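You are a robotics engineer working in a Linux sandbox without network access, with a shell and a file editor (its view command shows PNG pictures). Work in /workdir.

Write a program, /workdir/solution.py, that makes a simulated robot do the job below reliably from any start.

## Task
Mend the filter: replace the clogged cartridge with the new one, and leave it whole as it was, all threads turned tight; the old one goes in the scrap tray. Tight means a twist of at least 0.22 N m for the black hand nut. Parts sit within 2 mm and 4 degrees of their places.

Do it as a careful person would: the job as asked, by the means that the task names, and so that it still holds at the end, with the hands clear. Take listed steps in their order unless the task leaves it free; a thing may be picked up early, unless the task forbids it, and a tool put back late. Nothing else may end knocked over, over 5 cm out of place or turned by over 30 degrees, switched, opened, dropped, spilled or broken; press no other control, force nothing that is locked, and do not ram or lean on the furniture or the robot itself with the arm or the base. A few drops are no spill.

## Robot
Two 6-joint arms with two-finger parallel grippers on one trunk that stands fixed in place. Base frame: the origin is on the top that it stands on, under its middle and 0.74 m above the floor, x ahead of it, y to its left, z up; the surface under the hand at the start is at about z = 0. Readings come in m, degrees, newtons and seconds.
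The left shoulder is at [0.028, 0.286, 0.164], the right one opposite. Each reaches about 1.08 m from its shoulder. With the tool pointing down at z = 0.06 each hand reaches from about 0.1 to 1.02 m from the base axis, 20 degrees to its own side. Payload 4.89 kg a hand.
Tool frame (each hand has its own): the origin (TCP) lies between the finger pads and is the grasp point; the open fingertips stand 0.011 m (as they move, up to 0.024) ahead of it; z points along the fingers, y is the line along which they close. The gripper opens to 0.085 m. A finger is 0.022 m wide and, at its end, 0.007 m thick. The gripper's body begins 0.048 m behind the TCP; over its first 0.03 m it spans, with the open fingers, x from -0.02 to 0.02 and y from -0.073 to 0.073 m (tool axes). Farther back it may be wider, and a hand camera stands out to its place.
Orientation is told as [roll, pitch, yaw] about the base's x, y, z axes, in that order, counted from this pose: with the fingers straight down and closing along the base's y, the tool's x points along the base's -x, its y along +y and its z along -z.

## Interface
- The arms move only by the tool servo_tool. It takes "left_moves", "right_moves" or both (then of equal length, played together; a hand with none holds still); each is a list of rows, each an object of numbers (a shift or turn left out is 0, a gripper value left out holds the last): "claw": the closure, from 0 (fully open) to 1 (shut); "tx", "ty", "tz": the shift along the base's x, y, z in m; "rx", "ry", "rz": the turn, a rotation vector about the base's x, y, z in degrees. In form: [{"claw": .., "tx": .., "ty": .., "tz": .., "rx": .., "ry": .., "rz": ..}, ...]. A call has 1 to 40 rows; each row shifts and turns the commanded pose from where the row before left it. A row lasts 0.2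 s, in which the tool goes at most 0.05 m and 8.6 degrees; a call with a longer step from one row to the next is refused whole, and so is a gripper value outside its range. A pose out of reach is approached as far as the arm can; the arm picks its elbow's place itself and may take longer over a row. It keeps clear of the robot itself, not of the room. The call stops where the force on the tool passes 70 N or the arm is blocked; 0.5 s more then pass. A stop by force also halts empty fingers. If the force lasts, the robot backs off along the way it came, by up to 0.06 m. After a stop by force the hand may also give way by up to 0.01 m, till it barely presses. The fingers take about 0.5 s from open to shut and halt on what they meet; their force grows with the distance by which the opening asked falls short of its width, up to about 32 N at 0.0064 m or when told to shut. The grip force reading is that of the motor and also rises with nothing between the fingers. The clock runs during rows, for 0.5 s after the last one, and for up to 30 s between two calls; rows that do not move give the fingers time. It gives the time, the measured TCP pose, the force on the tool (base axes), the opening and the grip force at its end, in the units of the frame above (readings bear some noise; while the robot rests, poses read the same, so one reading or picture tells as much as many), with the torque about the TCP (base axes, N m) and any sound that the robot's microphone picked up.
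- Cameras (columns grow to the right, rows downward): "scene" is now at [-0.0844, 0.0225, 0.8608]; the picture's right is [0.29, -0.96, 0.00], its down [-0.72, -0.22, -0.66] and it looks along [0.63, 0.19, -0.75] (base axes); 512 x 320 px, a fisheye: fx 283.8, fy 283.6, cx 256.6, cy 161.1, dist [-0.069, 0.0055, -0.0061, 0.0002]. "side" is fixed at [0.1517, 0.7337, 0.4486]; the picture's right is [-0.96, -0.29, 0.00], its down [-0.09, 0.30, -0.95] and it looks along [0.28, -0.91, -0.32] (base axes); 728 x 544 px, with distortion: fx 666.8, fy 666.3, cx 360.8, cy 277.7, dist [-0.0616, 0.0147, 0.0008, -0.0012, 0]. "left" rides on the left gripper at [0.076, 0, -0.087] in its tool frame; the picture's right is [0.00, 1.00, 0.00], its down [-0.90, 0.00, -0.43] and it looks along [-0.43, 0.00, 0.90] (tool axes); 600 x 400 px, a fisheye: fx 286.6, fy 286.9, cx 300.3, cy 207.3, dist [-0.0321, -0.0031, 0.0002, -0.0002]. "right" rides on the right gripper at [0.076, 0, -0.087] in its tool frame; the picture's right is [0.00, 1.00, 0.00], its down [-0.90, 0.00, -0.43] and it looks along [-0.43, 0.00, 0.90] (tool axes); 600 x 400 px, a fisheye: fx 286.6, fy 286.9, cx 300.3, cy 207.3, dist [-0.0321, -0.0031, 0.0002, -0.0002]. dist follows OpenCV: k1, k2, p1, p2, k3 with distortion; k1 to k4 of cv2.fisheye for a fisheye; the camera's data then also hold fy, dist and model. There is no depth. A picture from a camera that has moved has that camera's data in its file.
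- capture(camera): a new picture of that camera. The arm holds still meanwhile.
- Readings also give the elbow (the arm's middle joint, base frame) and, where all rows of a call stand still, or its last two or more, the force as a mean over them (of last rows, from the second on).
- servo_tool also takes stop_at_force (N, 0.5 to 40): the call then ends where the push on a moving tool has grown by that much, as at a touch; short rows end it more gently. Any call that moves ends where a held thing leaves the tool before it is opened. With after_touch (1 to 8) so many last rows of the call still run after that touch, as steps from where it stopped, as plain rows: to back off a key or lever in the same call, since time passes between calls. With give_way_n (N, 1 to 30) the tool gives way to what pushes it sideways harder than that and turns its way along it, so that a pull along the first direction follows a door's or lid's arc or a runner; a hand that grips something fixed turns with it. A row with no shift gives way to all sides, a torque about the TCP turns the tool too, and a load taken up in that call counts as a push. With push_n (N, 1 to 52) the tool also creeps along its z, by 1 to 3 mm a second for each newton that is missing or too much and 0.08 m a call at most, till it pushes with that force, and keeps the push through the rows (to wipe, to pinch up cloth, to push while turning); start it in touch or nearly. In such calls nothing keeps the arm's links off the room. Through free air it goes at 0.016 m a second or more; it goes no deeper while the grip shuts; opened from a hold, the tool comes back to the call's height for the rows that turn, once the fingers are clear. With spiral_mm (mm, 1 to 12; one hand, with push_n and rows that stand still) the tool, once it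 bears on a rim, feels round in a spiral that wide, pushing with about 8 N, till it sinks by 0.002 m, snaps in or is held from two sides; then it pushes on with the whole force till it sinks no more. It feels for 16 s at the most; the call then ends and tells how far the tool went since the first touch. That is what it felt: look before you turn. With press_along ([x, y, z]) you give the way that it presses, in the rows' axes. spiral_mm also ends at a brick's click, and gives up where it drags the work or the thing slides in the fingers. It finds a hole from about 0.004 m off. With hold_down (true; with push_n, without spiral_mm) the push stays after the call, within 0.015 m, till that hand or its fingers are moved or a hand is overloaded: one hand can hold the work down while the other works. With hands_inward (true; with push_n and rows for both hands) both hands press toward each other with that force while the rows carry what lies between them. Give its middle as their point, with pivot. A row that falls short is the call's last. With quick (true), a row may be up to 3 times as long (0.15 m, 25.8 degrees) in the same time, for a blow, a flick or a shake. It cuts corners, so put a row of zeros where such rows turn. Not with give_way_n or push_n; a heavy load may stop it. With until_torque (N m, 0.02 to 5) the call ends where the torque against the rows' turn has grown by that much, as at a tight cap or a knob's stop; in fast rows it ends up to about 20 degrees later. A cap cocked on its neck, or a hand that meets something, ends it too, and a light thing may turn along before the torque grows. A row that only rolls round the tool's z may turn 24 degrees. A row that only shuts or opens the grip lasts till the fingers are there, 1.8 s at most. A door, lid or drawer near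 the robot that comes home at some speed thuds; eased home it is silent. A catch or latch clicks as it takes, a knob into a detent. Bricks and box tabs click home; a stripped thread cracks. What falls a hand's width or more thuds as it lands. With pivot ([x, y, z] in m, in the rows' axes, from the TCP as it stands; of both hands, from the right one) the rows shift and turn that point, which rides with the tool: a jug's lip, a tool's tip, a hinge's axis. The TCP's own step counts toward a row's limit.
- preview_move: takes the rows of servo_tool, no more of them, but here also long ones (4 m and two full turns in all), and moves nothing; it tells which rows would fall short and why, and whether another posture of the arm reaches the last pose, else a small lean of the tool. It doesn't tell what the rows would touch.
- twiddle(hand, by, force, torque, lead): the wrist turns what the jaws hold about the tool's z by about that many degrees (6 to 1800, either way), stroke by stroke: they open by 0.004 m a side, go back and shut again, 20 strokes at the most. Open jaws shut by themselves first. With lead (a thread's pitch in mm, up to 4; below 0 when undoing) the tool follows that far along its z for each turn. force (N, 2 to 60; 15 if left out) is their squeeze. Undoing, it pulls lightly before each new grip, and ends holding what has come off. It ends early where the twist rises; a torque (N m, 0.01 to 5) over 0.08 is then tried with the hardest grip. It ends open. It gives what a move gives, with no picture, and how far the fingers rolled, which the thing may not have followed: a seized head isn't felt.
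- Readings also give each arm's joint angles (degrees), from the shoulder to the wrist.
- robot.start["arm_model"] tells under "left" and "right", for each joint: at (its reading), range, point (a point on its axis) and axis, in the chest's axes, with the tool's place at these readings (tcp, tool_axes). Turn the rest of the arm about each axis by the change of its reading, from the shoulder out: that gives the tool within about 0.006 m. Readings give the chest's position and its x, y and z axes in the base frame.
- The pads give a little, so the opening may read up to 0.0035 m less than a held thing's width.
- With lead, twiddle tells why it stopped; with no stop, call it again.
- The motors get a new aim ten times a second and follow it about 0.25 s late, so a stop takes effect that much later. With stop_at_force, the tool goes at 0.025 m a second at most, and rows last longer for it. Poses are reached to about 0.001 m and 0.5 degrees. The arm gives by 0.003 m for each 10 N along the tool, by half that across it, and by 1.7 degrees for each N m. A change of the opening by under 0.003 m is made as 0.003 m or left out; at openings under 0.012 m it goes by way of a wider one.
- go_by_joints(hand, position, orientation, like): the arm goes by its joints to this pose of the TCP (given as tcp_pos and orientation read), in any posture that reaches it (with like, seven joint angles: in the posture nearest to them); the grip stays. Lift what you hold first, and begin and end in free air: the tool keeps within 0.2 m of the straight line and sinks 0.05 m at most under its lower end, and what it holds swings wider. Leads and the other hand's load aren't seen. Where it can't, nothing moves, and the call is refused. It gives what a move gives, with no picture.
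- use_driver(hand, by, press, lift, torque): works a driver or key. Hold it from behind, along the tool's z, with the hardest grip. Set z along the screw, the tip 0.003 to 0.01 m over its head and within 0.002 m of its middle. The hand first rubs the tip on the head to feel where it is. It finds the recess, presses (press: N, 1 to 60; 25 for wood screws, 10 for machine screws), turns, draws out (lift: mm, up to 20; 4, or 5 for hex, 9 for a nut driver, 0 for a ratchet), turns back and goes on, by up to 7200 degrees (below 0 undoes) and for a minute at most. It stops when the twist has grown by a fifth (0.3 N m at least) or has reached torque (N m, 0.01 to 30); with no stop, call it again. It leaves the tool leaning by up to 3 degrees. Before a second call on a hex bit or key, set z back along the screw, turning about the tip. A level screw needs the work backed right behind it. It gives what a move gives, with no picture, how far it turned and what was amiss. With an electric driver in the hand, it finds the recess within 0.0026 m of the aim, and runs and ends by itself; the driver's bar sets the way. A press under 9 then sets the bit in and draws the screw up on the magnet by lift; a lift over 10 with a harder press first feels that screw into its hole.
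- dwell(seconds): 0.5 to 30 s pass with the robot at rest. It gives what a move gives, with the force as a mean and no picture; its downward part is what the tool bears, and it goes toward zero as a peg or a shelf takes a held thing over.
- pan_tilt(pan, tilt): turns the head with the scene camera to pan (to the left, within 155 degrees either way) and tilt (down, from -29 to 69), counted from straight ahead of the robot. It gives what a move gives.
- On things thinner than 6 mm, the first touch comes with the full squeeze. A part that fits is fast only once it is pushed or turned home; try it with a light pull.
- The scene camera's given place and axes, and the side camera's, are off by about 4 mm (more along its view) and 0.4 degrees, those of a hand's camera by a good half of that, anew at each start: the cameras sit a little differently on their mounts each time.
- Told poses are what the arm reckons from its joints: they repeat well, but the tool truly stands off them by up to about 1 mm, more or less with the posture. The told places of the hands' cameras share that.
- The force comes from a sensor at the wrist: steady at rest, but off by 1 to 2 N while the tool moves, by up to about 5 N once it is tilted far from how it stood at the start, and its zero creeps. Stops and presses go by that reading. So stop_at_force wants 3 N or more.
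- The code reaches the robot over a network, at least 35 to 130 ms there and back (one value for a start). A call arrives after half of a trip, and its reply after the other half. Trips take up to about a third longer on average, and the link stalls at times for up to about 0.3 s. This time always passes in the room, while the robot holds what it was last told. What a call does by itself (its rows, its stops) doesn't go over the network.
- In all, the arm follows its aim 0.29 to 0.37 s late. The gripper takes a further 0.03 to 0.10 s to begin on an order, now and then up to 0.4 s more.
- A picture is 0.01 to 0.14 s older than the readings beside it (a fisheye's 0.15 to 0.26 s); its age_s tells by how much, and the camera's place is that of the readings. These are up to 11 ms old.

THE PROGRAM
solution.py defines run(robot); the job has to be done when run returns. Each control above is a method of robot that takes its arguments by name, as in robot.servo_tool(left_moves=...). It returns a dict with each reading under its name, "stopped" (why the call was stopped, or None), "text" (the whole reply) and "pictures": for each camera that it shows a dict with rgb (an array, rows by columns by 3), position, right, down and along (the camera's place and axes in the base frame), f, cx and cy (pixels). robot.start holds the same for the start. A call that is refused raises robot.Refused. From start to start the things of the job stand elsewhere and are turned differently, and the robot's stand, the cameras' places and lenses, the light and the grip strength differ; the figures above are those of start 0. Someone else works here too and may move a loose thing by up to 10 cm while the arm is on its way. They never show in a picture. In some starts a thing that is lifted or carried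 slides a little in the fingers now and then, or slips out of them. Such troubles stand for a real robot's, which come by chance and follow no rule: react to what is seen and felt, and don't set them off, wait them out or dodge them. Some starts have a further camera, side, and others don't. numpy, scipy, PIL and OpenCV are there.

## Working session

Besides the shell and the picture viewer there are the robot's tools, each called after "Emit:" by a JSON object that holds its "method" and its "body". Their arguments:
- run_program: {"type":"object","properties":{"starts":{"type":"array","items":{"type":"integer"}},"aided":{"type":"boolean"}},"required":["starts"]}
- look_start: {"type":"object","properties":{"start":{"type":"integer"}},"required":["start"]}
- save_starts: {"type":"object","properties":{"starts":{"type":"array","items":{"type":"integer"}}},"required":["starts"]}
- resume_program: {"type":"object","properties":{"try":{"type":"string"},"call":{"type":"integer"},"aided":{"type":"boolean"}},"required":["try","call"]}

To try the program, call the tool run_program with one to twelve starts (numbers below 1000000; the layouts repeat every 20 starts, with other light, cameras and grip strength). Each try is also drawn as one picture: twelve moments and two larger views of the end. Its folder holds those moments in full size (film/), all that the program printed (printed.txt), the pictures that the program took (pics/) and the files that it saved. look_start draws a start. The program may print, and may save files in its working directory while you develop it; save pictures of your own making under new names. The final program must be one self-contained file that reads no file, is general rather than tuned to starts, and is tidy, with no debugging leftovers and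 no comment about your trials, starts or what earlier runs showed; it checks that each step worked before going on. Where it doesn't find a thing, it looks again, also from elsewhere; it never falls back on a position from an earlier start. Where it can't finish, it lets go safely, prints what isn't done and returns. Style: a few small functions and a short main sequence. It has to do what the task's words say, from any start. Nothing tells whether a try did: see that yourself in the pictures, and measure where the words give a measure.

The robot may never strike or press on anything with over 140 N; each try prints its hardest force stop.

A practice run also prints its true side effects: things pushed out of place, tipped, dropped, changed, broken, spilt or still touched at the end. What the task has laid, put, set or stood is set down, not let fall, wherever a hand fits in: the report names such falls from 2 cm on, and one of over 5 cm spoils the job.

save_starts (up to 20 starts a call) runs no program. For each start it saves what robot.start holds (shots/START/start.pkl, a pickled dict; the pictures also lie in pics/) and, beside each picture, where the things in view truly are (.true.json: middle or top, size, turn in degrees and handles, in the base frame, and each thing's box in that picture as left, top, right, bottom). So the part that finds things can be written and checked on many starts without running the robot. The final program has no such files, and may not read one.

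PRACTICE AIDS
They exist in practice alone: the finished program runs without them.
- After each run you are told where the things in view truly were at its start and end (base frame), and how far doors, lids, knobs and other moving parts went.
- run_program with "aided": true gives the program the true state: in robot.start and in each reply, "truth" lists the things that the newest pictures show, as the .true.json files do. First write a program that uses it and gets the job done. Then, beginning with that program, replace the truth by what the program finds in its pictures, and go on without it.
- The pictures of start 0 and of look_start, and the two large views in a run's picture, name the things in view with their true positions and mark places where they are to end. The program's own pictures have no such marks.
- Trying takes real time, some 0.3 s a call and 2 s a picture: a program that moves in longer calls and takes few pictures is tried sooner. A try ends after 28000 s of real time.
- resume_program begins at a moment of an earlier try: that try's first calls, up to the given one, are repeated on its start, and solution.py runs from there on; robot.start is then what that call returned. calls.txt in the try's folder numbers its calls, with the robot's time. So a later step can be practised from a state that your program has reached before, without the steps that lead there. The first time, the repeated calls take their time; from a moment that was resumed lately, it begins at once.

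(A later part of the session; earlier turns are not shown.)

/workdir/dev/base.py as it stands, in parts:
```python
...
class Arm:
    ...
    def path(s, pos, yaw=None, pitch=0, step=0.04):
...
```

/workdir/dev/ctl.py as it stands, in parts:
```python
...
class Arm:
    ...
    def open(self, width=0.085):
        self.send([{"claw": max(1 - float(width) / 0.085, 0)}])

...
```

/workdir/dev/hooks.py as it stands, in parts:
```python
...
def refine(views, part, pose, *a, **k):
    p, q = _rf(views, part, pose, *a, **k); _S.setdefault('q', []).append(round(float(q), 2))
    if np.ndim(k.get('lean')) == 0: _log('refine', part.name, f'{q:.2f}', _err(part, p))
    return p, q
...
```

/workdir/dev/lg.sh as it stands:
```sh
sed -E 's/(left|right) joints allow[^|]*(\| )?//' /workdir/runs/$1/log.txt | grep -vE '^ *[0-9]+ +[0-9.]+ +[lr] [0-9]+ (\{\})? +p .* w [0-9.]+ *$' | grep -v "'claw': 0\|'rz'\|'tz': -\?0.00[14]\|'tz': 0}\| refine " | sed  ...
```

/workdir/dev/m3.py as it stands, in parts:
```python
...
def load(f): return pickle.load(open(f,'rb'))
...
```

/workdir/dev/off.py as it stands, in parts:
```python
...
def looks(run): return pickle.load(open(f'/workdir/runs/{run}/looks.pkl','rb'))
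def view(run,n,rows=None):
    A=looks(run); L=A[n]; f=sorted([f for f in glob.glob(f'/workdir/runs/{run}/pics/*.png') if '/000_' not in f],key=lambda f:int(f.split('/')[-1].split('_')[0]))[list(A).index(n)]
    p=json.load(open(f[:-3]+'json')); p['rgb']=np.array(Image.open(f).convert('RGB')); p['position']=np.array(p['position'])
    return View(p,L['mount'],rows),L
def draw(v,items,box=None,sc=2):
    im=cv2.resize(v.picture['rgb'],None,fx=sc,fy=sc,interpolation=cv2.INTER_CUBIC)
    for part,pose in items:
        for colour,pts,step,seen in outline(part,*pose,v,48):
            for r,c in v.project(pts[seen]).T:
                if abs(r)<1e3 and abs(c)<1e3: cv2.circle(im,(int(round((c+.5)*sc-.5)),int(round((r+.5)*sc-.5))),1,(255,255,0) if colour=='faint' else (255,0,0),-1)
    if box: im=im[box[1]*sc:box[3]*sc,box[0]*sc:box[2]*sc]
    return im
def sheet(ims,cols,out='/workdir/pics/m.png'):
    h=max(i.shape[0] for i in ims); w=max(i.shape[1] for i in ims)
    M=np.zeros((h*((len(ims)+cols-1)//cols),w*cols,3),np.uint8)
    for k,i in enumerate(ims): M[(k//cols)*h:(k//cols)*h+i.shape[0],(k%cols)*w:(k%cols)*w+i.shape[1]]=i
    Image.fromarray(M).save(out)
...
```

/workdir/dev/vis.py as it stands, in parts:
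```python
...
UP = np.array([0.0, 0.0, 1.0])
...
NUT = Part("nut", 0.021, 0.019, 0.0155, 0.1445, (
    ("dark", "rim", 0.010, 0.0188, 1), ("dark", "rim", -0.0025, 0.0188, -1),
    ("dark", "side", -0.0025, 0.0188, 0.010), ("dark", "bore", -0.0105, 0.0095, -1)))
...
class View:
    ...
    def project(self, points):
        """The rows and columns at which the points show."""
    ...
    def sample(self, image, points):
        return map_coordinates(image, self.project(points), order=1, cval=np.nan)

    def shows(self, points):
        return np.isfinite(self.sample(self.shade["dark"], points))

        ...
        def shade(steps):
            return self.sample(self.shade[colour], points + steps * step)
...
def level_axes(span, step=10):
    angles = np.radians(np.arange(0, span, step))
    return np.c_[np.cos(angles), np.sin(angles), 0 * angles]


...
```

View /workdir/runs/029_start143/film.png

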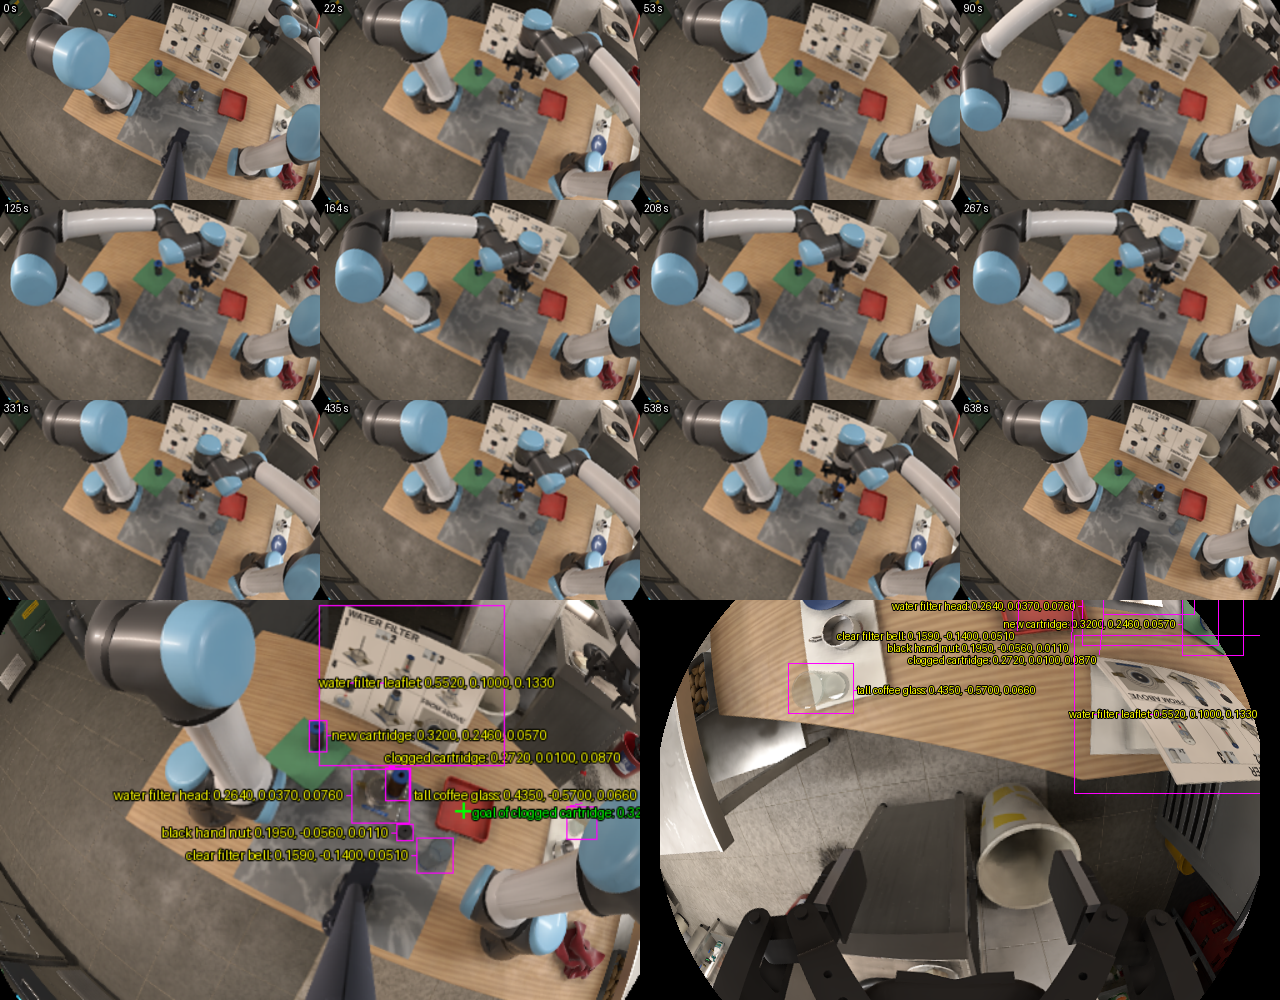

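```bash
cd /workdir && python3 - <<'E'
import pickle
r=pickle.load(open('runs/029_start150/looks.pkl','rb'))
last=None
for n,v in r.items():
    t=v['truth'].get('water filter leaflet')
    if t: print(n,t['centre'], end='; ')
E
echo; sh dev/lg.sh 029_start150 | awk '/DROP clogged/{f=1} f' | grep -v " match " | head -120 | cut -c1-170
```

```text
6 [0.6, 0.156, 0.133]; 9 [0.6, 0.156, 0.133]; 12 [0.6, 0.156, 0.133]; 15 [0.6, 0.156, 0.133]; 18 [0.6, 0.156, 0.133]; 21 [0.6, 0.156, 0.133]; 24 [0.6, 0.156, 0.133]; 27 [0.6, 0.156, 0.133]; 30 [0.6, 0.156, 0.133]; 33 [0.6, 0.156, 0.133]; 37 [0.6, 0.156, 0.133]; 40 [0.6, 0.156, 0.133]; 43 [0.6, 0.156, 0.133]; 46 [0.6, 0.156, 0.133]; 49 [0.6, 0.156, 0.133]; 52 [0.6, 0.156, 0.133]; 55 [0.6, 0.156, 0.133]; 58 [0.6, 0.156, 0.133]; 64 [0.6, 0.156, 0.133]; 67 [0.6, 0.156, 0.133]; 70 [0.6, 0.156, 0.133]; 126 [0.6, 0.156, 0.133]; 134 [0.6, 0.156, 0.133]; 138 [0.6, 0.156, 0.133]; 154 [0.6, 0.156, 0.133]; 162 [0.6, 0.156, 0.133]; 165 [0.6, 0.156, 0.133]; 171 [0.6, 0.156, 0.133]; 174 [0.6, 0.156, 0.133]; 199 [0.6, 0.156, 0.133]; 202 [0.6, 0.156, 0.133]; 205 [0.6, 0.156, 0.133]; 208 [0.6, 0.156, 0.133]; 214 [0.6, 0.156, 0.133]; 218 [0.607, 0.178, 0.133]; 227 [0.607, 0.178, 0.133]; 235 [0.607, 0.178, 0.133]; 238 [0.607, 0.178, 0.133]; 244 [0.607, 0.178, 0.133]; 248 [0.607, 0.178, 0.133]; 255 [0.607, 0.178, 0.133]; 264 [0.607, 0.178, 0.133]; 267 [0.607, 0.178, 0.133]; 270 [0.607, 0.178, 0.133]; 276 [0.607, 0.178, 0.133]; 280 [0.607, 0.178, 0.133]; 297 [0.607, 0.178, 0.133]; 300 [0.607, 0.178, 0.133]; 303 [0.607, 0.178, 0.133]; 309 [0.607, 0.178, 0.133]; 313 [0.607, 0.178, 0.133]; 322 [0.607, 0.178, 0.133]; 330 [0.607, 0.178, 0.133]; 333 [0.607, 0.178, 0.133]; 339 [0.607, 0.178, 0.133]; 343 [0.607, 0.178, 0.133]; 347 [0.607, 0.178, 0.133]; 349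 [0.607, 0.178, 0.133]; 364 [0.607, 0.178, 0.133]; 370 [0.607, 0.178, 0.133]; 374 [0.607, 0.178, 0.133]; 387 [0.607, 0.178, 0.133]; 390 [0.607, 0.178, 0.133]; 393 [0.607, 0.178, 0.133]; 399 [0.607, 0.178, 0.133]; 403 [0.607, 0.178, 0.133]; 407 [0.607, 0.178, 0.133]; 409 [0.607, 0.178, 0.133]; 449 [0.607, 0.178, 0.133]; 495 [0.607, 0.178, 0.133]; 515 [0.607, 0.178, 0.133]; 518 [0.607, 0.178, 0.133]; 
 190 356.0 DROP clogged cartridge [378.5 -27.6 280.3]
 191 357.0 !! Trouble('the clogged cartridge slipped out of the fingers') [378.5 -27.6 280.2 -0.1 0.0 28.9] 
 191 357.0 > recover
 195 363.1 > scrap clogged cartridge
 195 363.1 > find_tray
 199 367.1 patch 1.1266976744186048 (347.88238525390625, -198.47061157226562) [0.348, -0.2, 0.015]
 199 367.1 > stand_up clogged cartridge
 199 367.1 > locate clogged cartridge
 199 367.1 > survey
 205 376.2 search clogged cartridge 2 5.7s
 209 387.2 > take_up clogged cartridge
 212 400.7 r 29 saf6 p [512.6 -89.5 59.0] [0.0, 54.9, -60.1] F [1.1, -2.6, 2.9] w 0.0584 
 216 406.8 r 10 saf6 p [491.3 -58.6 32.5] [0.1, 54.9, -60.1] F [1.5, -4.3, 4.1] w 0.0584 
 219 410.0 r 1 {'claw': 1} p [491.4 -58.6 32.5] [0.1, 54.9, -60.2] F [1.0, -2.5, 3.1] w 0.0403 
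 221 413.1 > set_down clogged cartridge
 225 424.9 r 21 saf6 p [ 194.1 -108.3 95.3] [0.1, -35.3, -60.1] F [-1.2, 0.8, -2.2] w 0.0403 
 227 426.0 hold clogged cartridge [0.64, 0.64, 0.31, 0.44, 0.05, 0.68, 0.67, 0.36, 0.48, 0.17] [ 0.3 0.0 -22.2] [33.3 -0.0] -> [ 1.3 -1.3 -22.7] [33.3 -0.0] | [ 200.2 -12
 229 431.1 r 15 saf4 p [ 193.8 -106.8 64.8] [0.0, -35.5, -60.2] F [-0.9, 0.7, -0.5] w 0.0403 TOUCH
 232 435.0 > locate clogged cartridge
 239 447.1 > take_up clogged cartridge
 242 454.7 r 15 saf6 p [ 198.2 -117.6 127.7] [0.0, -0.2, 149.9] F [0.2, -0.6, 0.4] w 0.0581 
 246 460.8 r 10 saf6 p [ 198.2 -117.7 80.5] [0.1, 0.2, 149.9] F [0.3, -0.6, 0.2] w 0.0581 
 249 464.1 r 1 {'claw': 1} p [ 198.0 -117.8 80.8] [0.1, 0.2, 149.9] F [0.2, -0.4, 0.4] w 0.0403 
 249 464.1 > set_down clogged cartridge
 253 472.7 r 17 saf6 p [ 347.9 -199.0 114.3] [0.0, 0.3, 149.9] F [0.5, -0.4, -0.7] w 0.0403 
 255 473.8 hold clogged cartridge [0.73, 0.72, 0.33, 0.64, 0.09, 0.76, 0.75, 0.56, 0.31, 0.37] [ 0.4 -0.0 -35.0] [-0.3 0.0] -> [ 0.3 1.1 -35.5] [-0.3 0.0] | [ 347.1 -200.
 257 478.7 r 14 saf4 p [ 348.9 -197.4 84.7] [-0.3, 0.2, 150.1] F [-0.2, -0.6, 0.6] w 0.0403 TOUCH
 260 482.8 > find_tray
 264 489.8 patch 1.1259534883720932 (347.7647399902344, -198.9412078857422) [0.348, -0.2, 0.015]
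 264 489.8 > locate clogged cartridge
 267 494.8 > refit new cartridge
 267 494.8 > stand_up new cartridge
 267 494.8 > locate new cartridge
 271 502.4 > take_up new cartridge
 274 516.6 r 28 saf6 p [258.5 254.7 57.1] [0.1, 55.0, -1.1] F [0.0, -2.6, 2.4] w 0.0581 
 278 522.6 r 10 saf6 p [220.5 255.7 31.7] [-0.4, 54.9, -1.4] F [0.5, -2.3, 1.9] w 0.0581 
 281 525.9 r 1 {'claw': 1} p [220.6 255.7 31.8] [-0.4, 54.9, -1.4] F [0.4, -2.2, 2.1] w 0.0403 
 283 528.8 > set_down new cartridge
 289 535.7 r 2 {'tz': 0.03} p [257.8 255.1 204.7] [-0.1, 23.5, -1.3] F [0.9, -1.6, 0.8] w 0.0 
 289 535.7 DROP new cartridge [257.8 255.1 204.7]
 290 536.8 !! Trouble('the new cartridge slipped out of the fingers') [257.9 255.1 204.7 -0.1 23.5 -1.3] 
 290 536.8 > recover
 294 542.7 > refit new cartridge
 294 542.7 > stand_up new cartridge
 294 542.7 > locate new cartridge
 294 542.7 > survey
 300 551.9 search new cartridge 3 6.7s
 304 564.2 > take_up new cartridge
 307 577.2 r 25 saf6 p [332.0 242.8 76.0] [-0.3, 55.1, -0.2] F [0.3, -2.6, 2.1] w 0.0581 
 311 583.2 r 10 saf6 p [293.4 242.0 46.1] [0.6, 54.9, 0.2] F [0.3, -2.4, 2.3] w 0.0581 
 314 586.0 r 1 {'claw': 1} p [293.3 242.1 45.7] [0.5, 54.9, 0.2] F [0.3, -2.4, 2.3] w 0.0403 
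 316 588.9 > set_down new cartridge
 320 600.8 r 21 saf6 p [ 193.6 -109.4 97.4] [0.1, -22.4, -59.9] F [-0.4, 0.3, -1.6] w 0.0403 
 322 602.0 hold new cartridge [0.7, 0.69, 0.3, 0.44, 0.21, 0.78, 0.79, 0.59, 0.31, 0.25] [ 3.5 -0.0 -23.0] [21.7 -0.0] -> [ 3.1 -0.6 -25.8] [21.7 0.0] | [ 199.4 -120.5 74
 324 606.8 r 15 saf4 p [ 194.7 -108.9 69.6] [0.1, -22.4, -59.9] F [-0.2, 0.0, 0.2] w 0.0403 TOUCH
 327 610.7 > locate new cartridge
 334 622.4 > take_up new cartridge
 337 630.0 r 15 saf6 p [ 198.4 -118.4 126.0] [0.1, -0.2, 149.7] F [0.4, -0.2, -0.3] w 0.0584 
 341 636.1 r 10 saf6 p [ 199.9 -118.8 80.8] [0.1, -0.1, 150.3] F [0.2, -0.6, 0.0] w 0.0584 
 344 639.4 r 1 {'claw': 1} p [ 199.9 -118.8 81.1] [0.0, -0.1, 150.3] F [-0.1, -1.2, 2.8] w 0.0403 
 344 639.4 > put_on new cartridge
 344 639.4 > over_filter
 349 647.6 hold new cartridge [0.79, 0.81, 0.81, 0.25, 0.1, 0.8, 0.8, 0.69, 0.6, 0.31] [ 0.4 0.0 -35.5] [0.1 0.0] -> [ -0.2 -0.4 -36.1] [ 0.1 -0.0] | [395.1 57.1 218.0] a
 352 659.1 r 40 saf4 p [395.0 56.1 150.7] [0.2, 0.2, 28.0] F [0.4, -0.6, -0.5] w 0.0403 
 353 663.3 r 17 saf4 p [395.1 56.6 112.9] [0.2, -0.2, 28.0] F [0.8, -0.2, 0.7] w 0.0403 TOUCH
 356 667.4 > probe new cartridge
 356 667.4 > touch new cartridge
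 359 673.8 r 12 saf4 p [395.4 56.2 150.4] [0.2, -0.2, 28.0] F [0.8, -0.8, 1.2] w 0.0252 TOUCH
 361 676.5 > refit bell
 361 676.5 > stand_up bell
 361 676.5 > locate bell
 365 683.4 > take_up bell
 368 690.8 r 14 saf6 p [217.9 59.1 129.1] [0.3, 0.1, 179.9] F [0.2, -0.6, 0.2] w 0.0745 
 372 696.9 r 10 saf6 p [216.9 59.5 83.7] [-0.1, -0.1, 179.9] F [0.4, -0.4, 0.1] w 0.0745 
 375 700.3 r 1 {'claw': 1} p [216.9 59.5 83.9] [0.2, 0.1, 179.9] F [0.6, -0.2, 0.8] w 0.0577 
 375 700.3 > put_on bell
 375 700.3 > over_filter
 379 706.2 r 2 {'tz': 0.03} p [216.8 59.5 198.1] [0.2, -0.2, 179.9] F [0.1, -0.5, -0.4] w 0.0 
 379 706.2 DROP bell [216.8 59.5 198.1]
 380 707.2 !! Trouble('the bell slipped out of the fingers') [216.8 59.5 198.1 0.2 -0.2 179.9] 
 380 707.2 > recover
 384 713.6 > refit bell
 384 713.6 > stand_up bell
 384 713.6 > locate bell
 384 713.6 > survey
 390 725.8 search bell 4 15.8s
 394 749.8 > take_up bell
 397 758.6 r 14 saf6 p [218.0 58.8 129.9] [0.2, 0.2, 120.2] F [0.2, -0.6, 0.0] w 0.0738 
 401 764.7 r 10 saf6 p [218.3 58.2 84.4] [0.1, 0.1, 120.0] F [0.7, -0.7, -0.1] w 0.0738 
 404 768.0 r 1 {'claw': 1} p [218.3 58.1 84.6] [0.0, 0.1, 120.0] F [0.1, -0.5, 0.3] w 0.0581 
 404 768.0 > put_on bell
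 404 768.0 > over_filter
 409 775.3 hold bell [0.67, 0.58, 0.41, 0.34, 0.26, 0.69, 0.57, 0.48, 0.45, 0.43] [ 0.6 -0.0 -32.8] [-0.1 0.0] -> [ 0.0 -0.4 -33.0] [-0.1 -0.0] | [394.4 55.3 223.7] ax [ 
 412 786.9 r 40 saf4 p [393.7 56.7 151.7] [-0.3, 0.1, 27.8] F [0.1, -0.4, -0.6] w 0.0577 
 413 790.8 r 17 saf4 p [394.2 56.7 117.4] [-0.3, 0.0, 27.8] F [0.5, -0.3, 1.0] w 0.0577 TOUCH
 416 794.9 > probe bell
 416 794.9 > touch bell
 419 801.5 r 13 saf4 p [396.2 55.4 158.3] [0.0, 0.0, 27.8] F [0.0, -0.3, 1.0] w 0.0259 TOUCH
 421 804.1 > refit nut
 421 804.1 > stand_up nut
 421 804.1 > locate nut
 425 808.0 > take_up nut
 428 818.2 r 26 saf6 p [259.5 -39.1 70.5] [-0.1, 0.0, 60.1] F [0.4, -0.6, 0.1] w 0.0539 
 432 824.1 r 9 saf6 p [259.2 -39.2 25.7] [-0.1, 0.0, 60.1] F [0.4, -0.4, 0.5] w 0.0539 
 435 827.4 r 1 {'claw': 1} p [259.1 -39.3 25.7] [0.1, -0.1, 60.1] F [0.3, -0.5, 0.1] w 0.0381 
 435 827.4 > put_on nut
 435 827.4 > over_filter
 440 833.6 hold nut [0.92, 0.4, 0.43, 0.38, 0.2, 0.92, 0.67, 0.34, 0.92, 0.69] [ -0.2 -0.0 -15.7] [ 0.0 -0.0] -> [ 0.0 -0.3 -15.6] [-0.0 -0.0] | [395.1 56.1 183.2] ax [-0
 443 839.4 r 13 saf4 p [394.6 56.1 166.9] [0.0, -0.1, 28.2] F [0.8, 0.1, 1.2] w 0.0374 TOUCH
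 446 843.4 > screw_on
 446 843.4 > over_filter
 451 852.9 r 7 saf6 p [394.2 55.6 167.5] [-0.3, 0.1, -162.7] F [0.4, -0.1, 0.7] w 0.0592 
 452 854.3 r 1 {'claw': 1} p [394.2 56.1 167.8] [-0.5, 0.1, -162.6] F [-0.9, 3.1, 3.2] w 0.0367 
 456 869.3 r 1 saf6 p [395.2 56.0 166.4] [0.1, -0.2, -162.4] F [0.5, -0.1, 0.1] w 0.0595 
 457 870.5 r 1 {'claw': 1} p [395.0 56.3 166.7] [-0.1, -0.1, -162.5] F [-0.2, 2.2, 0.6] w 0.0374 
 461 885.4 r 1 saf6 p [395.0 56.0 165.2] [0.0, -0.2, -162.4] F [0.2, -0.1, 0.5] w 0.0595 
 462 887.3 r 1 {'claw': 1} p [394.8 56.4 165.4] [-0.1, 0.0, -162.4] F [0.1, -0.1, 0.8] w 0.0371 
 466 902.1 r 1 saf6 p [394.7 56.3 163.9] [0.4, 0.1, -162.4] F [0.0, -0.1, 0.3] w 0.0598 
 467 904.0 r 1 {'claw': 1} p [394.5 56.5 164.7] [0.3, 0.1, -162.4] F [0.3, -0.2, 0.5] w 0.0371 
 471 919.2 r 1 saf6 p [395.3 56.2 162.8] [0.2, 0.2, -162.5] F [0.1, -0.1, 0.3] w 0.0598 
```

```bash
cd /workdir && sh dev/lg.sh 029_start145 | awk '/DROP nut/{f=1} /remove bell/{f=0} f' | grep -v "match nut 0.[0-4].*ax" | cut -c1-170 | head -130
```

```text
 124 219.4 DROP nut [324.2 -99.6 225.1]
 125 220.2 !! Trouble('the nut slipped out of the fingers') [324.2 -99.6 225.1 -0.1 0.4 104.6] 
 125 220.2 > recover
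 129 226.0 > remove nut
 129 226.0 > stand_up nut
 129 226.0 > locate nut
 129 226.0 > survey
 135 235.6 leaflet 0 None
 135 235.6 match nut 0.00 [447.6 -40.7 3.2]
 135 235.6 match nut 0.51 [ 394.8 -454.2 14.0]
 135 235.6 match nut 0.55 [ 377.6 -451.9 14.0]
 135 235.6 match nut 0.52 [360.3 14.8 12.7]
 135 235.6 match nut 0.85 [448.3 -40.9 7.9] ax (0, -90)
 135 235.6 match nut 0.92 [454.1 -41.4 6.5] ax (174, 1)
 135 235.6 match nut 0.51 [ 394.5 -449.0 23.5] ax (90, 0)
 135 235.6 match nut 0.89 [454.5 -39.0 6.3] ax (-167, 1)
 135 235.6 match nut 0.81 [444.7 -39.9 6.3] ax (-13, 3)
 135 235.6 search nut 4 13.2s
 138 253.6 match nut 0.67 [453.7 -40.6 7.5] ax (180, 2)
 139 253.6 > take_up nut
 142 263.6 l 27 saf6 p [454.0 -40.6 65.2] [0.0, -0.2, -0.5] F [-0.2, 0.1, -0.2] w 0.0545 
 144 264.5 match nut 0.72 [454.9 -41.1 7.8] ax (-180, 4)
 146 268.8 l 9 saf6 p [455.1 -41.3 22.9] [0.0, -0.2, -0.5] F [-0.2, -0.1, 0.2] w 0.0545 
 148 269.7 !! Trouble('the nut is no longer under the hand') [455.0 -41.3 23.0 0.0 -0.2 -0.5] 
 148 269.7 > recover
 151 273.4 > remove nut
 151 273.4 > stand_up nut
 151 273.4 > locate nut
 151 273.4 > survey
 157 282.9 leaflet 0 None
 157 282.9 match nut 0.00 [447.3 -40.8 3.2]
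 157 282.9 match nut 0.50 [ 394.0 -453.7 18.0]
 157 282.9 match nut 0.31 [ 373.4 -424.1 17.4]
 157 282.9 match nut 0.52 [357.3 10.6 21.1]
 157 282.9 match nut 0.84 [447.9 -40.9 7.9] ax (0, -90)
 157 282.9 match nut 0.93 [453.8 -41.2 6.6] ax (176, 1)
 157 282.9 match nut 0.90 [454.7 -39.4 5.9] ax (-168, 1)
 157 282.9 search nut 3 13.4s
 160 301.4 match nut 0.66 [452.8 -40.7 8.1] ax (-179, 2)
 160 301.4 > change_arms
 161 306.3 > drag nut
 164 307.9 r 1 {'claw': 1.0} p [ 549.1 -359.6 419.9] [0.1, 0.1, -8.5] F [-0.2, 0.3, 0.0] w 0.0 
 166 318.1 r 26 saf6 p [452.4 -48.6 68.2] [0.0, -0.3, 60.3] F [-0.2, 0.5, 0.5] w 0.0 
 167 321.0 r 12 saf4 p [452.2 -48.7 44.8] [0.0, -0.2, 60.3] F [-0.8, 0.0, 1.1] w 0.0 TOUCH
 168 324.8 r 16 saf15 p [453.2 -18.7 44.7] [-0.1, -0.2, 60.3] F [-0.4, -1.8, 5.3] w 0.0 
 171 328.8 > locate nut
 174 332.3 > survey
 180 340.8 leaflet 0 [0.608, 0.137, 0.133]
 180 340.8 match nut 0.00 [442.8 -11.2 3.9] ERR [-1.2 0.8 -7.1] tilt 180
 180 340.8 match nut 0.53 [ 398.3 -460.7 14.3] ERR [ -45.7 -448.7 3.3] tilt 180
 180 340.8 match nut 0.62 [355.9 11.5 21.2] ERR [-88.1 23.5 10.2] tilt 180
 180 340.8 match nut 0.52 [ 378.3 -454.7 15.8] ERR [ -65.7 -442.7 4.8] tilt 180
 180 340.8 match nut 0.81 [443.4 -11.4 8.8] ax (0, -90) ERR [-0.6 0.6 -2.2] tilt 180
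 180 340.8 match nut 0.85 [448.4 -10.4 7.7] ax (-172, 2) ERR [ 4.4 1.6 -3.3] tilt 180
 180 340.8 match nut 0.68 [436.8 -3.4 16.3] ax (-84, -3) ERR [-7.2 8.6 5.3] tilt 180
 180 340.8 match nut 0.67 [437.7 -10.7 15.8] ax (97, 2) ERR [-6.3 1.3 4.8] tilt 180
 180 340.8 match nut 0.63 [438.1 -8.6 19.2] ax (136, 3) ERR [-5.9 3.4 8.2] tilt 180
 180 340.8 search nut 5 13.6s
 183 359.2 match nut 0.75 [448.9 -9.5 6.0] ax (-169, 4) ERR [ 4.9 2.5 -5.0] tilt 180
 184 359.2 > take_up nut
 187 369.0 r 27 saf6 p [449.1 -8.9 68.2] [-0.2, -0.2, 11.0] F [-0.7, -0.3, 0.2] w 0.0545 
 189 370.0 match nut 0.82 [448.9 -9.9 8.0] ax (-170, 7) ERR [ 4.9 2.1 -3.0] tilt 180
 191 374.5 r 10 saf6 p [449.0 -9.9 23.5] [0.2, -0.4, 11.0] F [-0.5, -0.1, 0.2] w 0.0545 
 193 375.3 !! Trouble('the nut is no longer under the hand') [449.0 -9.9 23.7 0.2 -0.4 11.0] 
 193 375.3 > recover
 196 379.1 > remove nut
 196 379.1 > stand_up nut
 196 379.1 > locate nut
 196 379.1 > survey
 202 388.6 leaflet 0 [0.608, 0.137, 0.133]
 202 388.6 match nut 0.00 [442.7 -11.6 3.8] ERR [-1.3 0.4 -7.2] tilt 180
 202 388.6 match nut 0.61 [ 399.3 -455.8 16.2] ERR [ -44.7 -443.8 5.2] tilt 180
 202 388.6 match nut 0.59 [358.6 12.9 18.4] ERR [-85.4 24.9 7.4] tilt 180
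 202 388.6 match nut 0.48 [ 378.7 -454.3 16.6] ERR [ -65.3 -442.3 5.6] tilt 180
 202 388.6 match nut 0.78 [443.4 -11.7 9.0] ax (0, -90) ERR [-0.6 0.3 -2.0] tilt 180
 202 388.6 match nut 0.84 [448.2 -10.2 6.9] ax (-164, 2) ERR [ 4.2 1.8 -4.1] tilt 180
 202 388.6 match nut 0.65 [437.2 -12.0 16.8] ax (95, 2) ERR [-6.8 -0.0 5.8] tilt 180
 202 388.6 match nut 0.65 [436.4 -4.8 17.4] ax (-86, -2) ERR [-7.6 7.2 6.4] tilt 180
 202 388.6 search nut 6 12.9s
 205 406.3 match nut 0.71 [448.9 -8.9 5.1] ax (-161, 4) ERR [ 4.9 3.1 -5.9] tilt 180
 205 406.3 > change_arms
 206 410.8 > drag nut
 209 412.2 l 1 {'claw': 1.0} p [549.8 360.5 420.6] [0.1, 0.5, 8.7] F [-0.4, -0.3, -0.2] w 0.0 
 211 422.5 l 26 saf6 p [452.1 -16.2 68.5] [0.1, -0.2, -59.9] F [-0.2, 0.0, 0.2] w 0.0 
 212 425.4 l 12 saf4 p [452.2 -15.5 44.9] [0.1, -0.2, -59.9] F [-0.3, 0.0, 0.4] w 0.0 TOUCH
 213 429.3 l 16 saf15 p [438.7 9.9 44.9] [0.1, -0.4, -59.9] F [0.7, -1.6, 5.1] w 0.0 
 216 433.4 > locate nut
 219 438.9 > survey
 225 447.6 leaflet 0 None
 225 447.6 match nut 0.00 [425.3 4.2 4.2]
 225 447.6 match nut 0.57 [ 397.1 -456.3 14.7]
 225 447.6 match nut 0.30 [ 384.8 -428.0 11.1]
 225 447.6 match nut 0.50 [362.1 14.5 12.6]
 225 447.6 match nut 0.94 [426.1 4.1 9.0] ax (0, -90)
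 225 447.6 match nut 0.70 [429.3 5.0 8.9] ax (-176, 2)
 225 447.6 match nut 0.76 [420.8 -0.7 18.0] ax (98, 0)
 225 447.6 match nut 0.73 [422.2 5.3 15.2] ax (149, 2)
 225 447.6 match nut 0.62 [420.2 6.3 17.3] ax (-86, 0)
 225 447.6 search nut 3 11.9s
 228 465.6 match nut 0.98 [426.5 3.7 10.9] ax (0, -90)
 229 465.6 > take_up nut
 232 476.1 l 26 saf6 p [426.2 3.3 70.2] [0.2, -0.2, 59.9] F [0.0, -0.1, 0.1] w 0.0545 
 234 477.0 match nut 0.90 [426.4 3.2 11.6] ax (0, -90)
 236 481.3 l 9 saf6 p [426.4 3.8 26.7] [-0.4, 0.3, 59.9] F [-0.2, 0.1, 0.4] w 0.0545 
 238 482.1 match nut 0.82 [426.0 2.2 12.7] ax (0, -90)
 239 484.0 l 1 {'claw': 1} p [426.4 3.8 26.9] [-0.4, 0.3, 59.9] F [0.0, -0.1, 0.2] w 0.0379 
 241 486.7 > set_down nut
 243 486.7 preview: (row 15: the arm would meet the other arm; short by 0.0 m and 11.0 deg
   ... 4 previews
 249 497.4 l 28 saf6 p [ 321.1 -238.0 55.3] [0.1, 0.3, 60.0] F [-0.6, 0.1, 0.0] w 0.0379 
 251 498.2 hold nut [0.81, 0.81, 0.81, 0.29, 0.14, 0.94, 0.94, 0.94, 0.39, 0.39] [ -1.5 -0.0 -14.2] [0.3 0.0] -> [ 0.5 -0.9 -16.4] [2.8 0.6] | [ 322.0 -238.1 39.2] ax (75
 253 502.5 l 15 saf4 p [ 319.6 -239.1 27.4] [-0.7, 2.7, 60.0] F [0.0, -0.4, 0.3] w 0.0379 TOUCH
 256 505.8 > locate nut
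 259 512.7 > survey
 265 522.1 leaflet 0 None
 265 522.1 match nut 0.00 [ 318.9 -238.9 4.0]
 265 522.1 match nut 0.54 [ 395.0 -454.2 14.1]
 265 522.1 match nut 0.54 [ 377.5 -450.9 14.2]
 265 522.1 match nut 0.50 [360.0 13.6 14.7]
 265 522.1 match nut 0.97 [ 319.6 -239.9 8.5] ax (0, -90)
 265 522.1 match nut 0.78 [ 318.8 -238.4 9.0] ax (131, 1)
 265 522.1 match nut 0.81 [ 317.3 -236.6 13.8] ax (102, 2)
 265 522.1 match nut 0.59 [ 323.6 -239.9 6.8] ax (175, 1)
 265 522.1 match nut 0.55 [ 394.2 -449.2 22.9] ax (88, 0)
 265 522.1 search nut 4 12.8s
 271 543.2 match nut 0.55 [ 401.2 -469.5 23.9] ax (87, 0)
 277 548.7 match nut 0.65 [ 385.0 -448.2 14.6]
 280 551.4 match nut 0.58 [ 386.8 -450.6 15.1]
 283 554.2 match nut 0.62 [ 386.0 -447.2 15.6]
 286 557.0 match nut 0.52 [ 384.5 -447.5 14.8]
```

```bash
cd /workdir && sh dev/lg.sh 029_start145 | awk '$1>=256 && $1<=400' | grep -v "match nut 0.[0-7].*ax (-\?[0-9]*, -\?[0-9])" | cut -c1-150 | head -70; ls runs/029_start145/pics | sed -n '1,200p' | grep png | tr '\n' ' ' | cut -c1-1500; cat dev/off.py
```

```text
 256 505.8 > locate nut
 259 512.7 match nut 0.00 [ 319.8 -239.0 12.0] ax (60, -90)
 259 512.7 > survey
 265 522.1 leaflet 0 None
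 265 522.1 match nut 0.00 [ 318.9 -238.9 4.0]
 265 522.1 match nut 0.54 [ 395.0 -454.2 14.1]
 265 522.1 match nut 0.54 [ 377.5 -450.9 14.2]
 265 522.1 match nut 0.50 [360.0 13.6 14.7]
 265 522.1 match nut 0.97 [ 319.6 -239.9 8.5] ax (0, -90)
 265 522.1 match nut 0.00 [ 377.4 -455.7 7.9] ax (0, -90)
 265 522.1 match nut 0.00 [ 398.3 -459.4 12.4] ax (0, -90)
 265 522.1 match nut 0.00 [ 220.5 -425.5 11.7] ax (0, -90)
 265 522.1 match nut 0.81 [ 317.3 -236.6 13.8] ax (102, 2)
 265 522.1 search nut 4 12.8s
 268 540.1 match nut 0.00 [ 319.8 -239.5 11.0] ax (0, -90)
 277 548.7 match nut 0.65 [ 385.0 -448.2 14.6]
 280 551.4 match nut 0.58 [ 386.8 -450.6 15.1]
 283 554.2 match nut 0.62 [ 386.0 -447.2 15.6]
 286 557.0 match nut 0.52 [ 384.5 -447.5 14.8]
 286 557.0 > survey
 292 565.7 leaflet 2625 [512.0 -68.0] [616.0 404.0] None
 292 565.7 match nut 0.00 [ 320.0 -238.5 5.2]
 292 565.7 match nut 0.57 [564.6 14.8 11.7]
 292 565.7 match nut 0.61 [524.0 280.6 13.3]
 292 565.7 match nut 0.53 [ 399.0 -455.2 12.9]
 292 565.7 match nut 1.00 [ 319.7 -239.6 9.3] ax (0, -90)
 292 565.7 match nut 0.00 [537.8 292.0 13.0] ax (0, -90)
 292 565.7 match nut 0.00 [ 383.6 -433.3 18.0] ax (0, -90)
 292 565.7 match nut 0.00 [536.9 145.2 14.8] ax (0, -90)
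 292 565.7 search nut 5 12.4s
 295 583.3 match nut 0.00 [ 320.0 -239.5 10.8] ax (0, -90)
 302 591.9 > take_up nut
 305 607.9 l 27 saf6 p [473.2 263.4 65.8] [-0.8, 55.2, -172.9] F [-0.5, -1.0, 0.7] w 0.054 
 309 613.0 l 8 saf6 p [505.4 269.5 50.4] [-0.1, 54.9, -172.6] F [-1.3, -0.7, 1.1] w 0.054 
 312 615.3 l 1 {'claw': 1} p [505.3 269.5 50.4] [-0.1, 54.9, -172.8] F [-1.0, -0.9, 0.5] w 0.0 
 312 615.3 !! Trouble('the fingers missed the nut') [ 505.3 269.5 50.4 -0.1 54.9 -172.8] 
 312 615.3 > recover
 315 619.0 > remove nut
 315 619.0 > stand_up nut
 315 619.0 > locate nut
 315 619.0 > survey
 321 631.3 match nut 0.00 [ 318.9 -239.1 4.2]
 321 631.3 match nut 0.55 [ 394.6 -454.3 17.6]
 321 631.3 match nut 0.54 [360.5 13.8 13.8]
 321 631.3 match nut 0.57 [ 377.1 -447.6 14.6]
 321 631.3 match nut 0.97 [ 319.4 -239.6 9.4] ax (0, -90)
 321 631.3 match nut 0.00 [ 376.5 -444.7 13.6] ax (0, -90)
 321 631.3 match nut 0.00 [ 398.5 -460.8 13.6] ax (0, -90)
 321 631.3 match nut 0.00 [388.0 180.4 10.9] ax (0, -90)
 321 631.3 match nut 0.81 [ 318.4 -238.0 11.3] ax (114, 1)
 321 631.3 search nut 4 11.6s
 324 648.0 match nut 0.00 [ 319.8 -239.6 10.8] ax (0, -90)
 327 650.9 match nut 0.59 [ 375.4 -472.6 15.1]
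 330 653.6 match nut 0.56 [ 375.0 -474.0 14.6]
 330 653.6 > change_arms
 331 659.4 > drag nut
 331 659.4 > change_arms
 332 661.2 > change_arms
 333 662.9 > change_arms
 334 664.7 > change_arms
 335 666.5 !! Trouble('the nut is out of reach') [ 549.5 -360.3 420.2 -0.3 -0.1 -9.1] 
 335 666.5 > recover
 338 669.5 > remove nut
 338 669.5 > stand_up nut
 338 669.5 > locate nut
 341 674.1 match nut 0.52 [ 374.8 -473.0 14.9]
 341 674.1 > survey
 347 683.5 match nut 0.00 [ 318.8 -238.2 5.5]
 347 683.5 match nut 0.51 [ 398.1 -463.0 14.0]
 347 683.5 match nut 0.63 [356.5 11.5 21.7]
000_left.png 000_right.png 000_scene.png 000_side.png 008_right.png 012_right.png 016_right.png 019_right.png 023_right.png 026_right.png 030_right.png 033_right.png 037_right.png 042_left.png 046_left.png 049_left.png 053_left.png 056_left.png 060_left.png 063_left.png 067_left.png 070_left.png 074_left.png 078_left.png 082_left.png 159_left.png 162_left.png 166_left.png 172_left.png 177_left.png 183_left.png 187_left.png 191_left.png 206_right.png 210_right.png 213_right.png 217_right.png 223_right.png 227_right.png 234_right.png 237_right.png 241_right.png 256_left.png 259_left.png 262_left.png 266_left.png 272_left.png 276_left.png 290_left.png 298_left.png 302_left.png 305_left.png 308_left.png 311_left.png 315_left.png 318_left.png 321_left.png 324_left.png 327_left.png 330_left.png 333_left.png 337_left.png 340_left.png 343_left.png 349_left.png 354_left.png 361_left.png 364_left.png 368_left.png 371_left.png 374_left.png 385_right.png 388_right.png 392_right.png 395_right.png 401_right.png 406_right.png 415_right.png 423_right.png 427_right.png 433_right.png 437_right.png 446_right.png 455_right.png 459_right.png 484_right.png 500_right.png 509_right.png 514_right.png 517_right.png 543_right.png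 546_right.png 562_right.png 572_right.png 575_right.png 578_right.png 581_right.png 594_left.png 598_left.png 609_left.png 
import sys,glob,json,pickle,time; sys.path.insert(0,'/workdir/dev')
exec(open('/workdir/dev/vis.py').read()+open('/workdir/dev/ctl.py').read())
from PIL import Image
np.set_printoptions(suppress=True,precision=1,linewidth=220,floatmode='fixed')
NAMES={'nut':'black hand nut','bell':'clear filter bell','label':'water filter head','filter head':'water filter head'}
def looks(run): return pickle.load(open(f'/workdir/runs/{run}/looks.pkl','rb'))
def view(run,n,rows=None):
    A=looks(run); L=A[n]; f=sorted([f for f in glob.glob(f'/workdir/runs/{run}/pics/*.png') if '/000_' not in f],key=lambda f:int(f.split('/')[-1].split('_')[0]))[list(A).index(n)]
    p=json.load(open(f[:-3]+'json')); p['rgb']=np.array(Image.open(f).convert('RGB')); p['position']=np.array(p['position'])
    return View(p,L['mount'],rows),L
def draw(v,items,box=None,sc=2):
    im=cv2.resize(v.picture['rgb'],None,fx=sc,fy=sc,interpolation=cv2.INTER_CUBIC)
    for part,pose in items:
        for colour,pts,step,seen in outline(part,*pose,v,48):
            for r,c in v.project(pts[seen]).T:
                if abs(r)<1e3 and abs(c)<1e3: cv2.circle(im,(int(round((c+.5)*sc-.5)),int(round((r+.5)*sc-.5))),1,(255,255,0) if colour=='faint' else (255,0,0),-1)
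    if box: im=im[box[1]*sc:box[3]*sc,box[0]*sc:box[2]*sc]
    return im
def sheet(ims,cols,out='/workdir/pics/m.png'):
    h=max(i.shape[0] for i in ims); w=max(i.shape[1] for i in ims)
    M=np.zeros((h*((len(ims)+cols-1)//cols),w*cols,3),np.uint8)
    for k,i in enumerate(ims): M[(k//cols)*h:(k//cols)*h+i.shape[0],(k%cols)*w:(k%cols)*w+i.shape[1]]=i
    Image.fromarray(M).save(out)
def tpose(L,part):
    t=L['truth'][NAMES.get(part.name,part.name)]; a=np.radians(t['yaw'])
    if part in (HEAD,LABEL): return np.r_[t['centre'][:2],.01],np.array([np.sin(a),-np.cos(a),0])
    return np.array(t['centre']),(UP if t['tilt']<45 else np.array([np.sin(a),-np.cos(a),0]))
```

```bash
cd /workdir && cat > dev/n1.py <<'E'
from off import *
ims=[]
for n,c in ((259,(.3198,-.2395)),(268,(.3198,-.2395)),(262,(.3198,-.2395)),(265,(.3198,-.2395)),(138,(.448,-.041)),(183,(.4435,-.0117)),(228,(.4265,.0037)),(234,(.4265,.0037))):
    v,L=view('029_start145',n)
    p=np.r_[c,.0105]; r,cc=v.project(p).astype(int)
    hub=p+0.007*level_axes(360)+0.01*UP
    print(n,np.round(np.sort(v.sample(v.tint['blue'],hub))[::5]*100), 'dark',np.round(np.median(v.sample(v.shade['dark'],hub)),2),np.round(np.median(v.sample(v.shade['dark'],p+0.014*level_axes(360)+0.003*UP)),2))
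    ims.append(draw(v,[],(max(cc-35,0),max(r-35,0),cc+35,r+35),4))
sheet(ims,4)
E
cd dev && python3 n1.py
```

```text
259 [73.0 74.0 75.0 76.0 77.0 77.0 78.0 78.0] dark -1.42 -0.79
268 [73.0 74.0 75.0 76.0 76.0 77.0 78.0 78.0] dark -1.42 -0.82
262 [65.0 66.0 68.0 68.0 69.0 70.0 71.0 71.0] dark -0.94 -0.53
265 [78.0 80.0 82.0 84.0 85.0 85.0 87.0 87.0] dark -1.21 -0.88
138 [58.0 59.0 59.0 60.0 60.0 60.0 61.0 61.0] dark -0.67 -0.34
183 [51.0 52.0 52.0 53.0 53.0 54.0 54.0 55.0] dark -0.65 -0.34
228 [58.0 58.0 59.0 59.0 59.0 59.0 59.0 60.0] dark -0.69 -0.35
234 [54.0 54.0 55.0 55.0 55.0 56.0 56.0 57.0] dark -0.71 -0.39
```

View /workdir/pics/m.png

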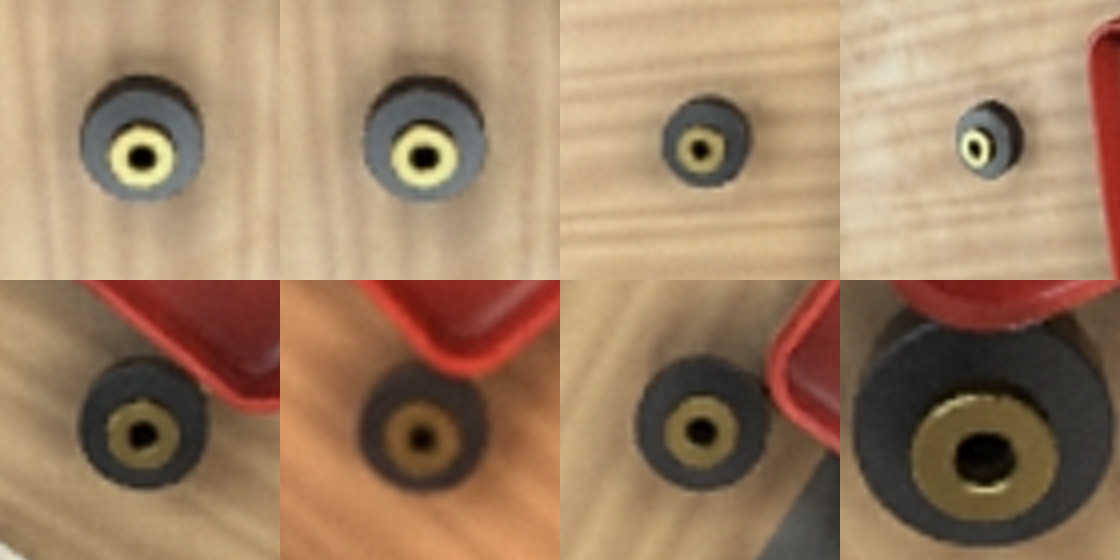

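```bash
cd /workdir && cat > dev/n2.py <<'E'
from off import *
import os
rows=[]
for d in sorted(glob.glob('/workdir/runs/0[12]*')):
    run=d.split('/')[-1]
    if not os.path.exists(d+'/looks.pkl') or not os.path.isdir(d+'/pics'): continue
    try: A=looks(run)
    except Exception: continue
    if len([f for f in glob.glob(d+'/pics/*.png') if '/000_' not in f])!=len(A): continue
    k=0
    for n,L in A.items():
        t=L['truth'].get('black hand nut')
        if not t or t['centre'][2]>.03 or L['load']: continue
        if not (t['tilt']<5 or t['tilt']>175): continue
        c=np.array(t['centre']); 
        near=np.linalg.norm(L['stance'][:2]-c[:2])<.03
        if not (near or 'survey' in L['by'] or t['tilt']>175): continue
        if t['tilt']<5:
            k+=1
            if k>5: continue
        v,_=view(run,n,245 if 'survey' in L['by'] else None)
        if not v.shows(c[None])[0]: continue
        ax=UP if t['tilt']<5 else -UP
        pose,share=refine([v],NUT,(c,ax),(.003,.003,.001),0)
        if share<.6: continue
        p=pose[0]
        hub=p+0.007*level_axes(360)+0.01*UP; ring=p+0.015*level_axes(360)+(0.01 if ax[2]>0 else .0025)*UP
        f=lambda im,pts: np.nanmedian(v.sample(im,pts))
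        rows.append((run,n,ax[2],L['stance'][2],f(v.tint['blue'],hub),f(v.tint['blue'],ring),f(v.shade['dark'],hub)/f(v.shade['dark'],ring),f(v.shade['blue'],hub)-f(v.shade['blue'],ring)))
pickle.dump(rows,open('/workdir/dev/nut.pkl','wb'))
np.set_printoptions(precision=2)
for s in (1,-1):
    X=np.array([r[3:] for r in rows if r[2]==s]); X=np.c_[X,X[:,1]/X[:,2]]
    print(s,len(X)); print(np.percentile(X,[0,1,5,50,95,99,100],axis=0))
E
cd dev && time python3 n2.py
```

```text
1 323
[[ 0.03  0.89  0.89  0.91 -0.01  0.98]
 [ 0.03  0.92  0.91  0.93 -0.01  0.99]
 [ 0.03  0.94  0.94  0.95 -0.00  0.99]
 [ 0.38  1.02  1.02  0.99  0.00  1.00]
 [ 0.38  1.07  1.06  1.03  0.02  1.03]
 [ 0.38  1.10  1.08  1.06  0.04  1.10]
 [ 0.38  1.12  1.12  1.13  0.05  1.12]]
-1 50
[[ 0.02  0.44  0.61  1.10 -0.56  0.53]
 [ 0.02  0.45  0.61  1.16 -0.51  0.54]
 [ 0.03  0.51  0.70  1.59 -0.42  0.54]
 [ 0.24  0.57  0.98  1.91 -0.24  0.59]
 [ 0.38  0.66  1.02  2.21 -0.13  0.83]
 [ 0.38  0.67  1.02  2.51 -0.07  0.93]
 [ 0.38  0.68  1.03  2.63 -0.06  0.93]]
real	0m29.532s
user	0m28.613s
sys	0m0.296s
```

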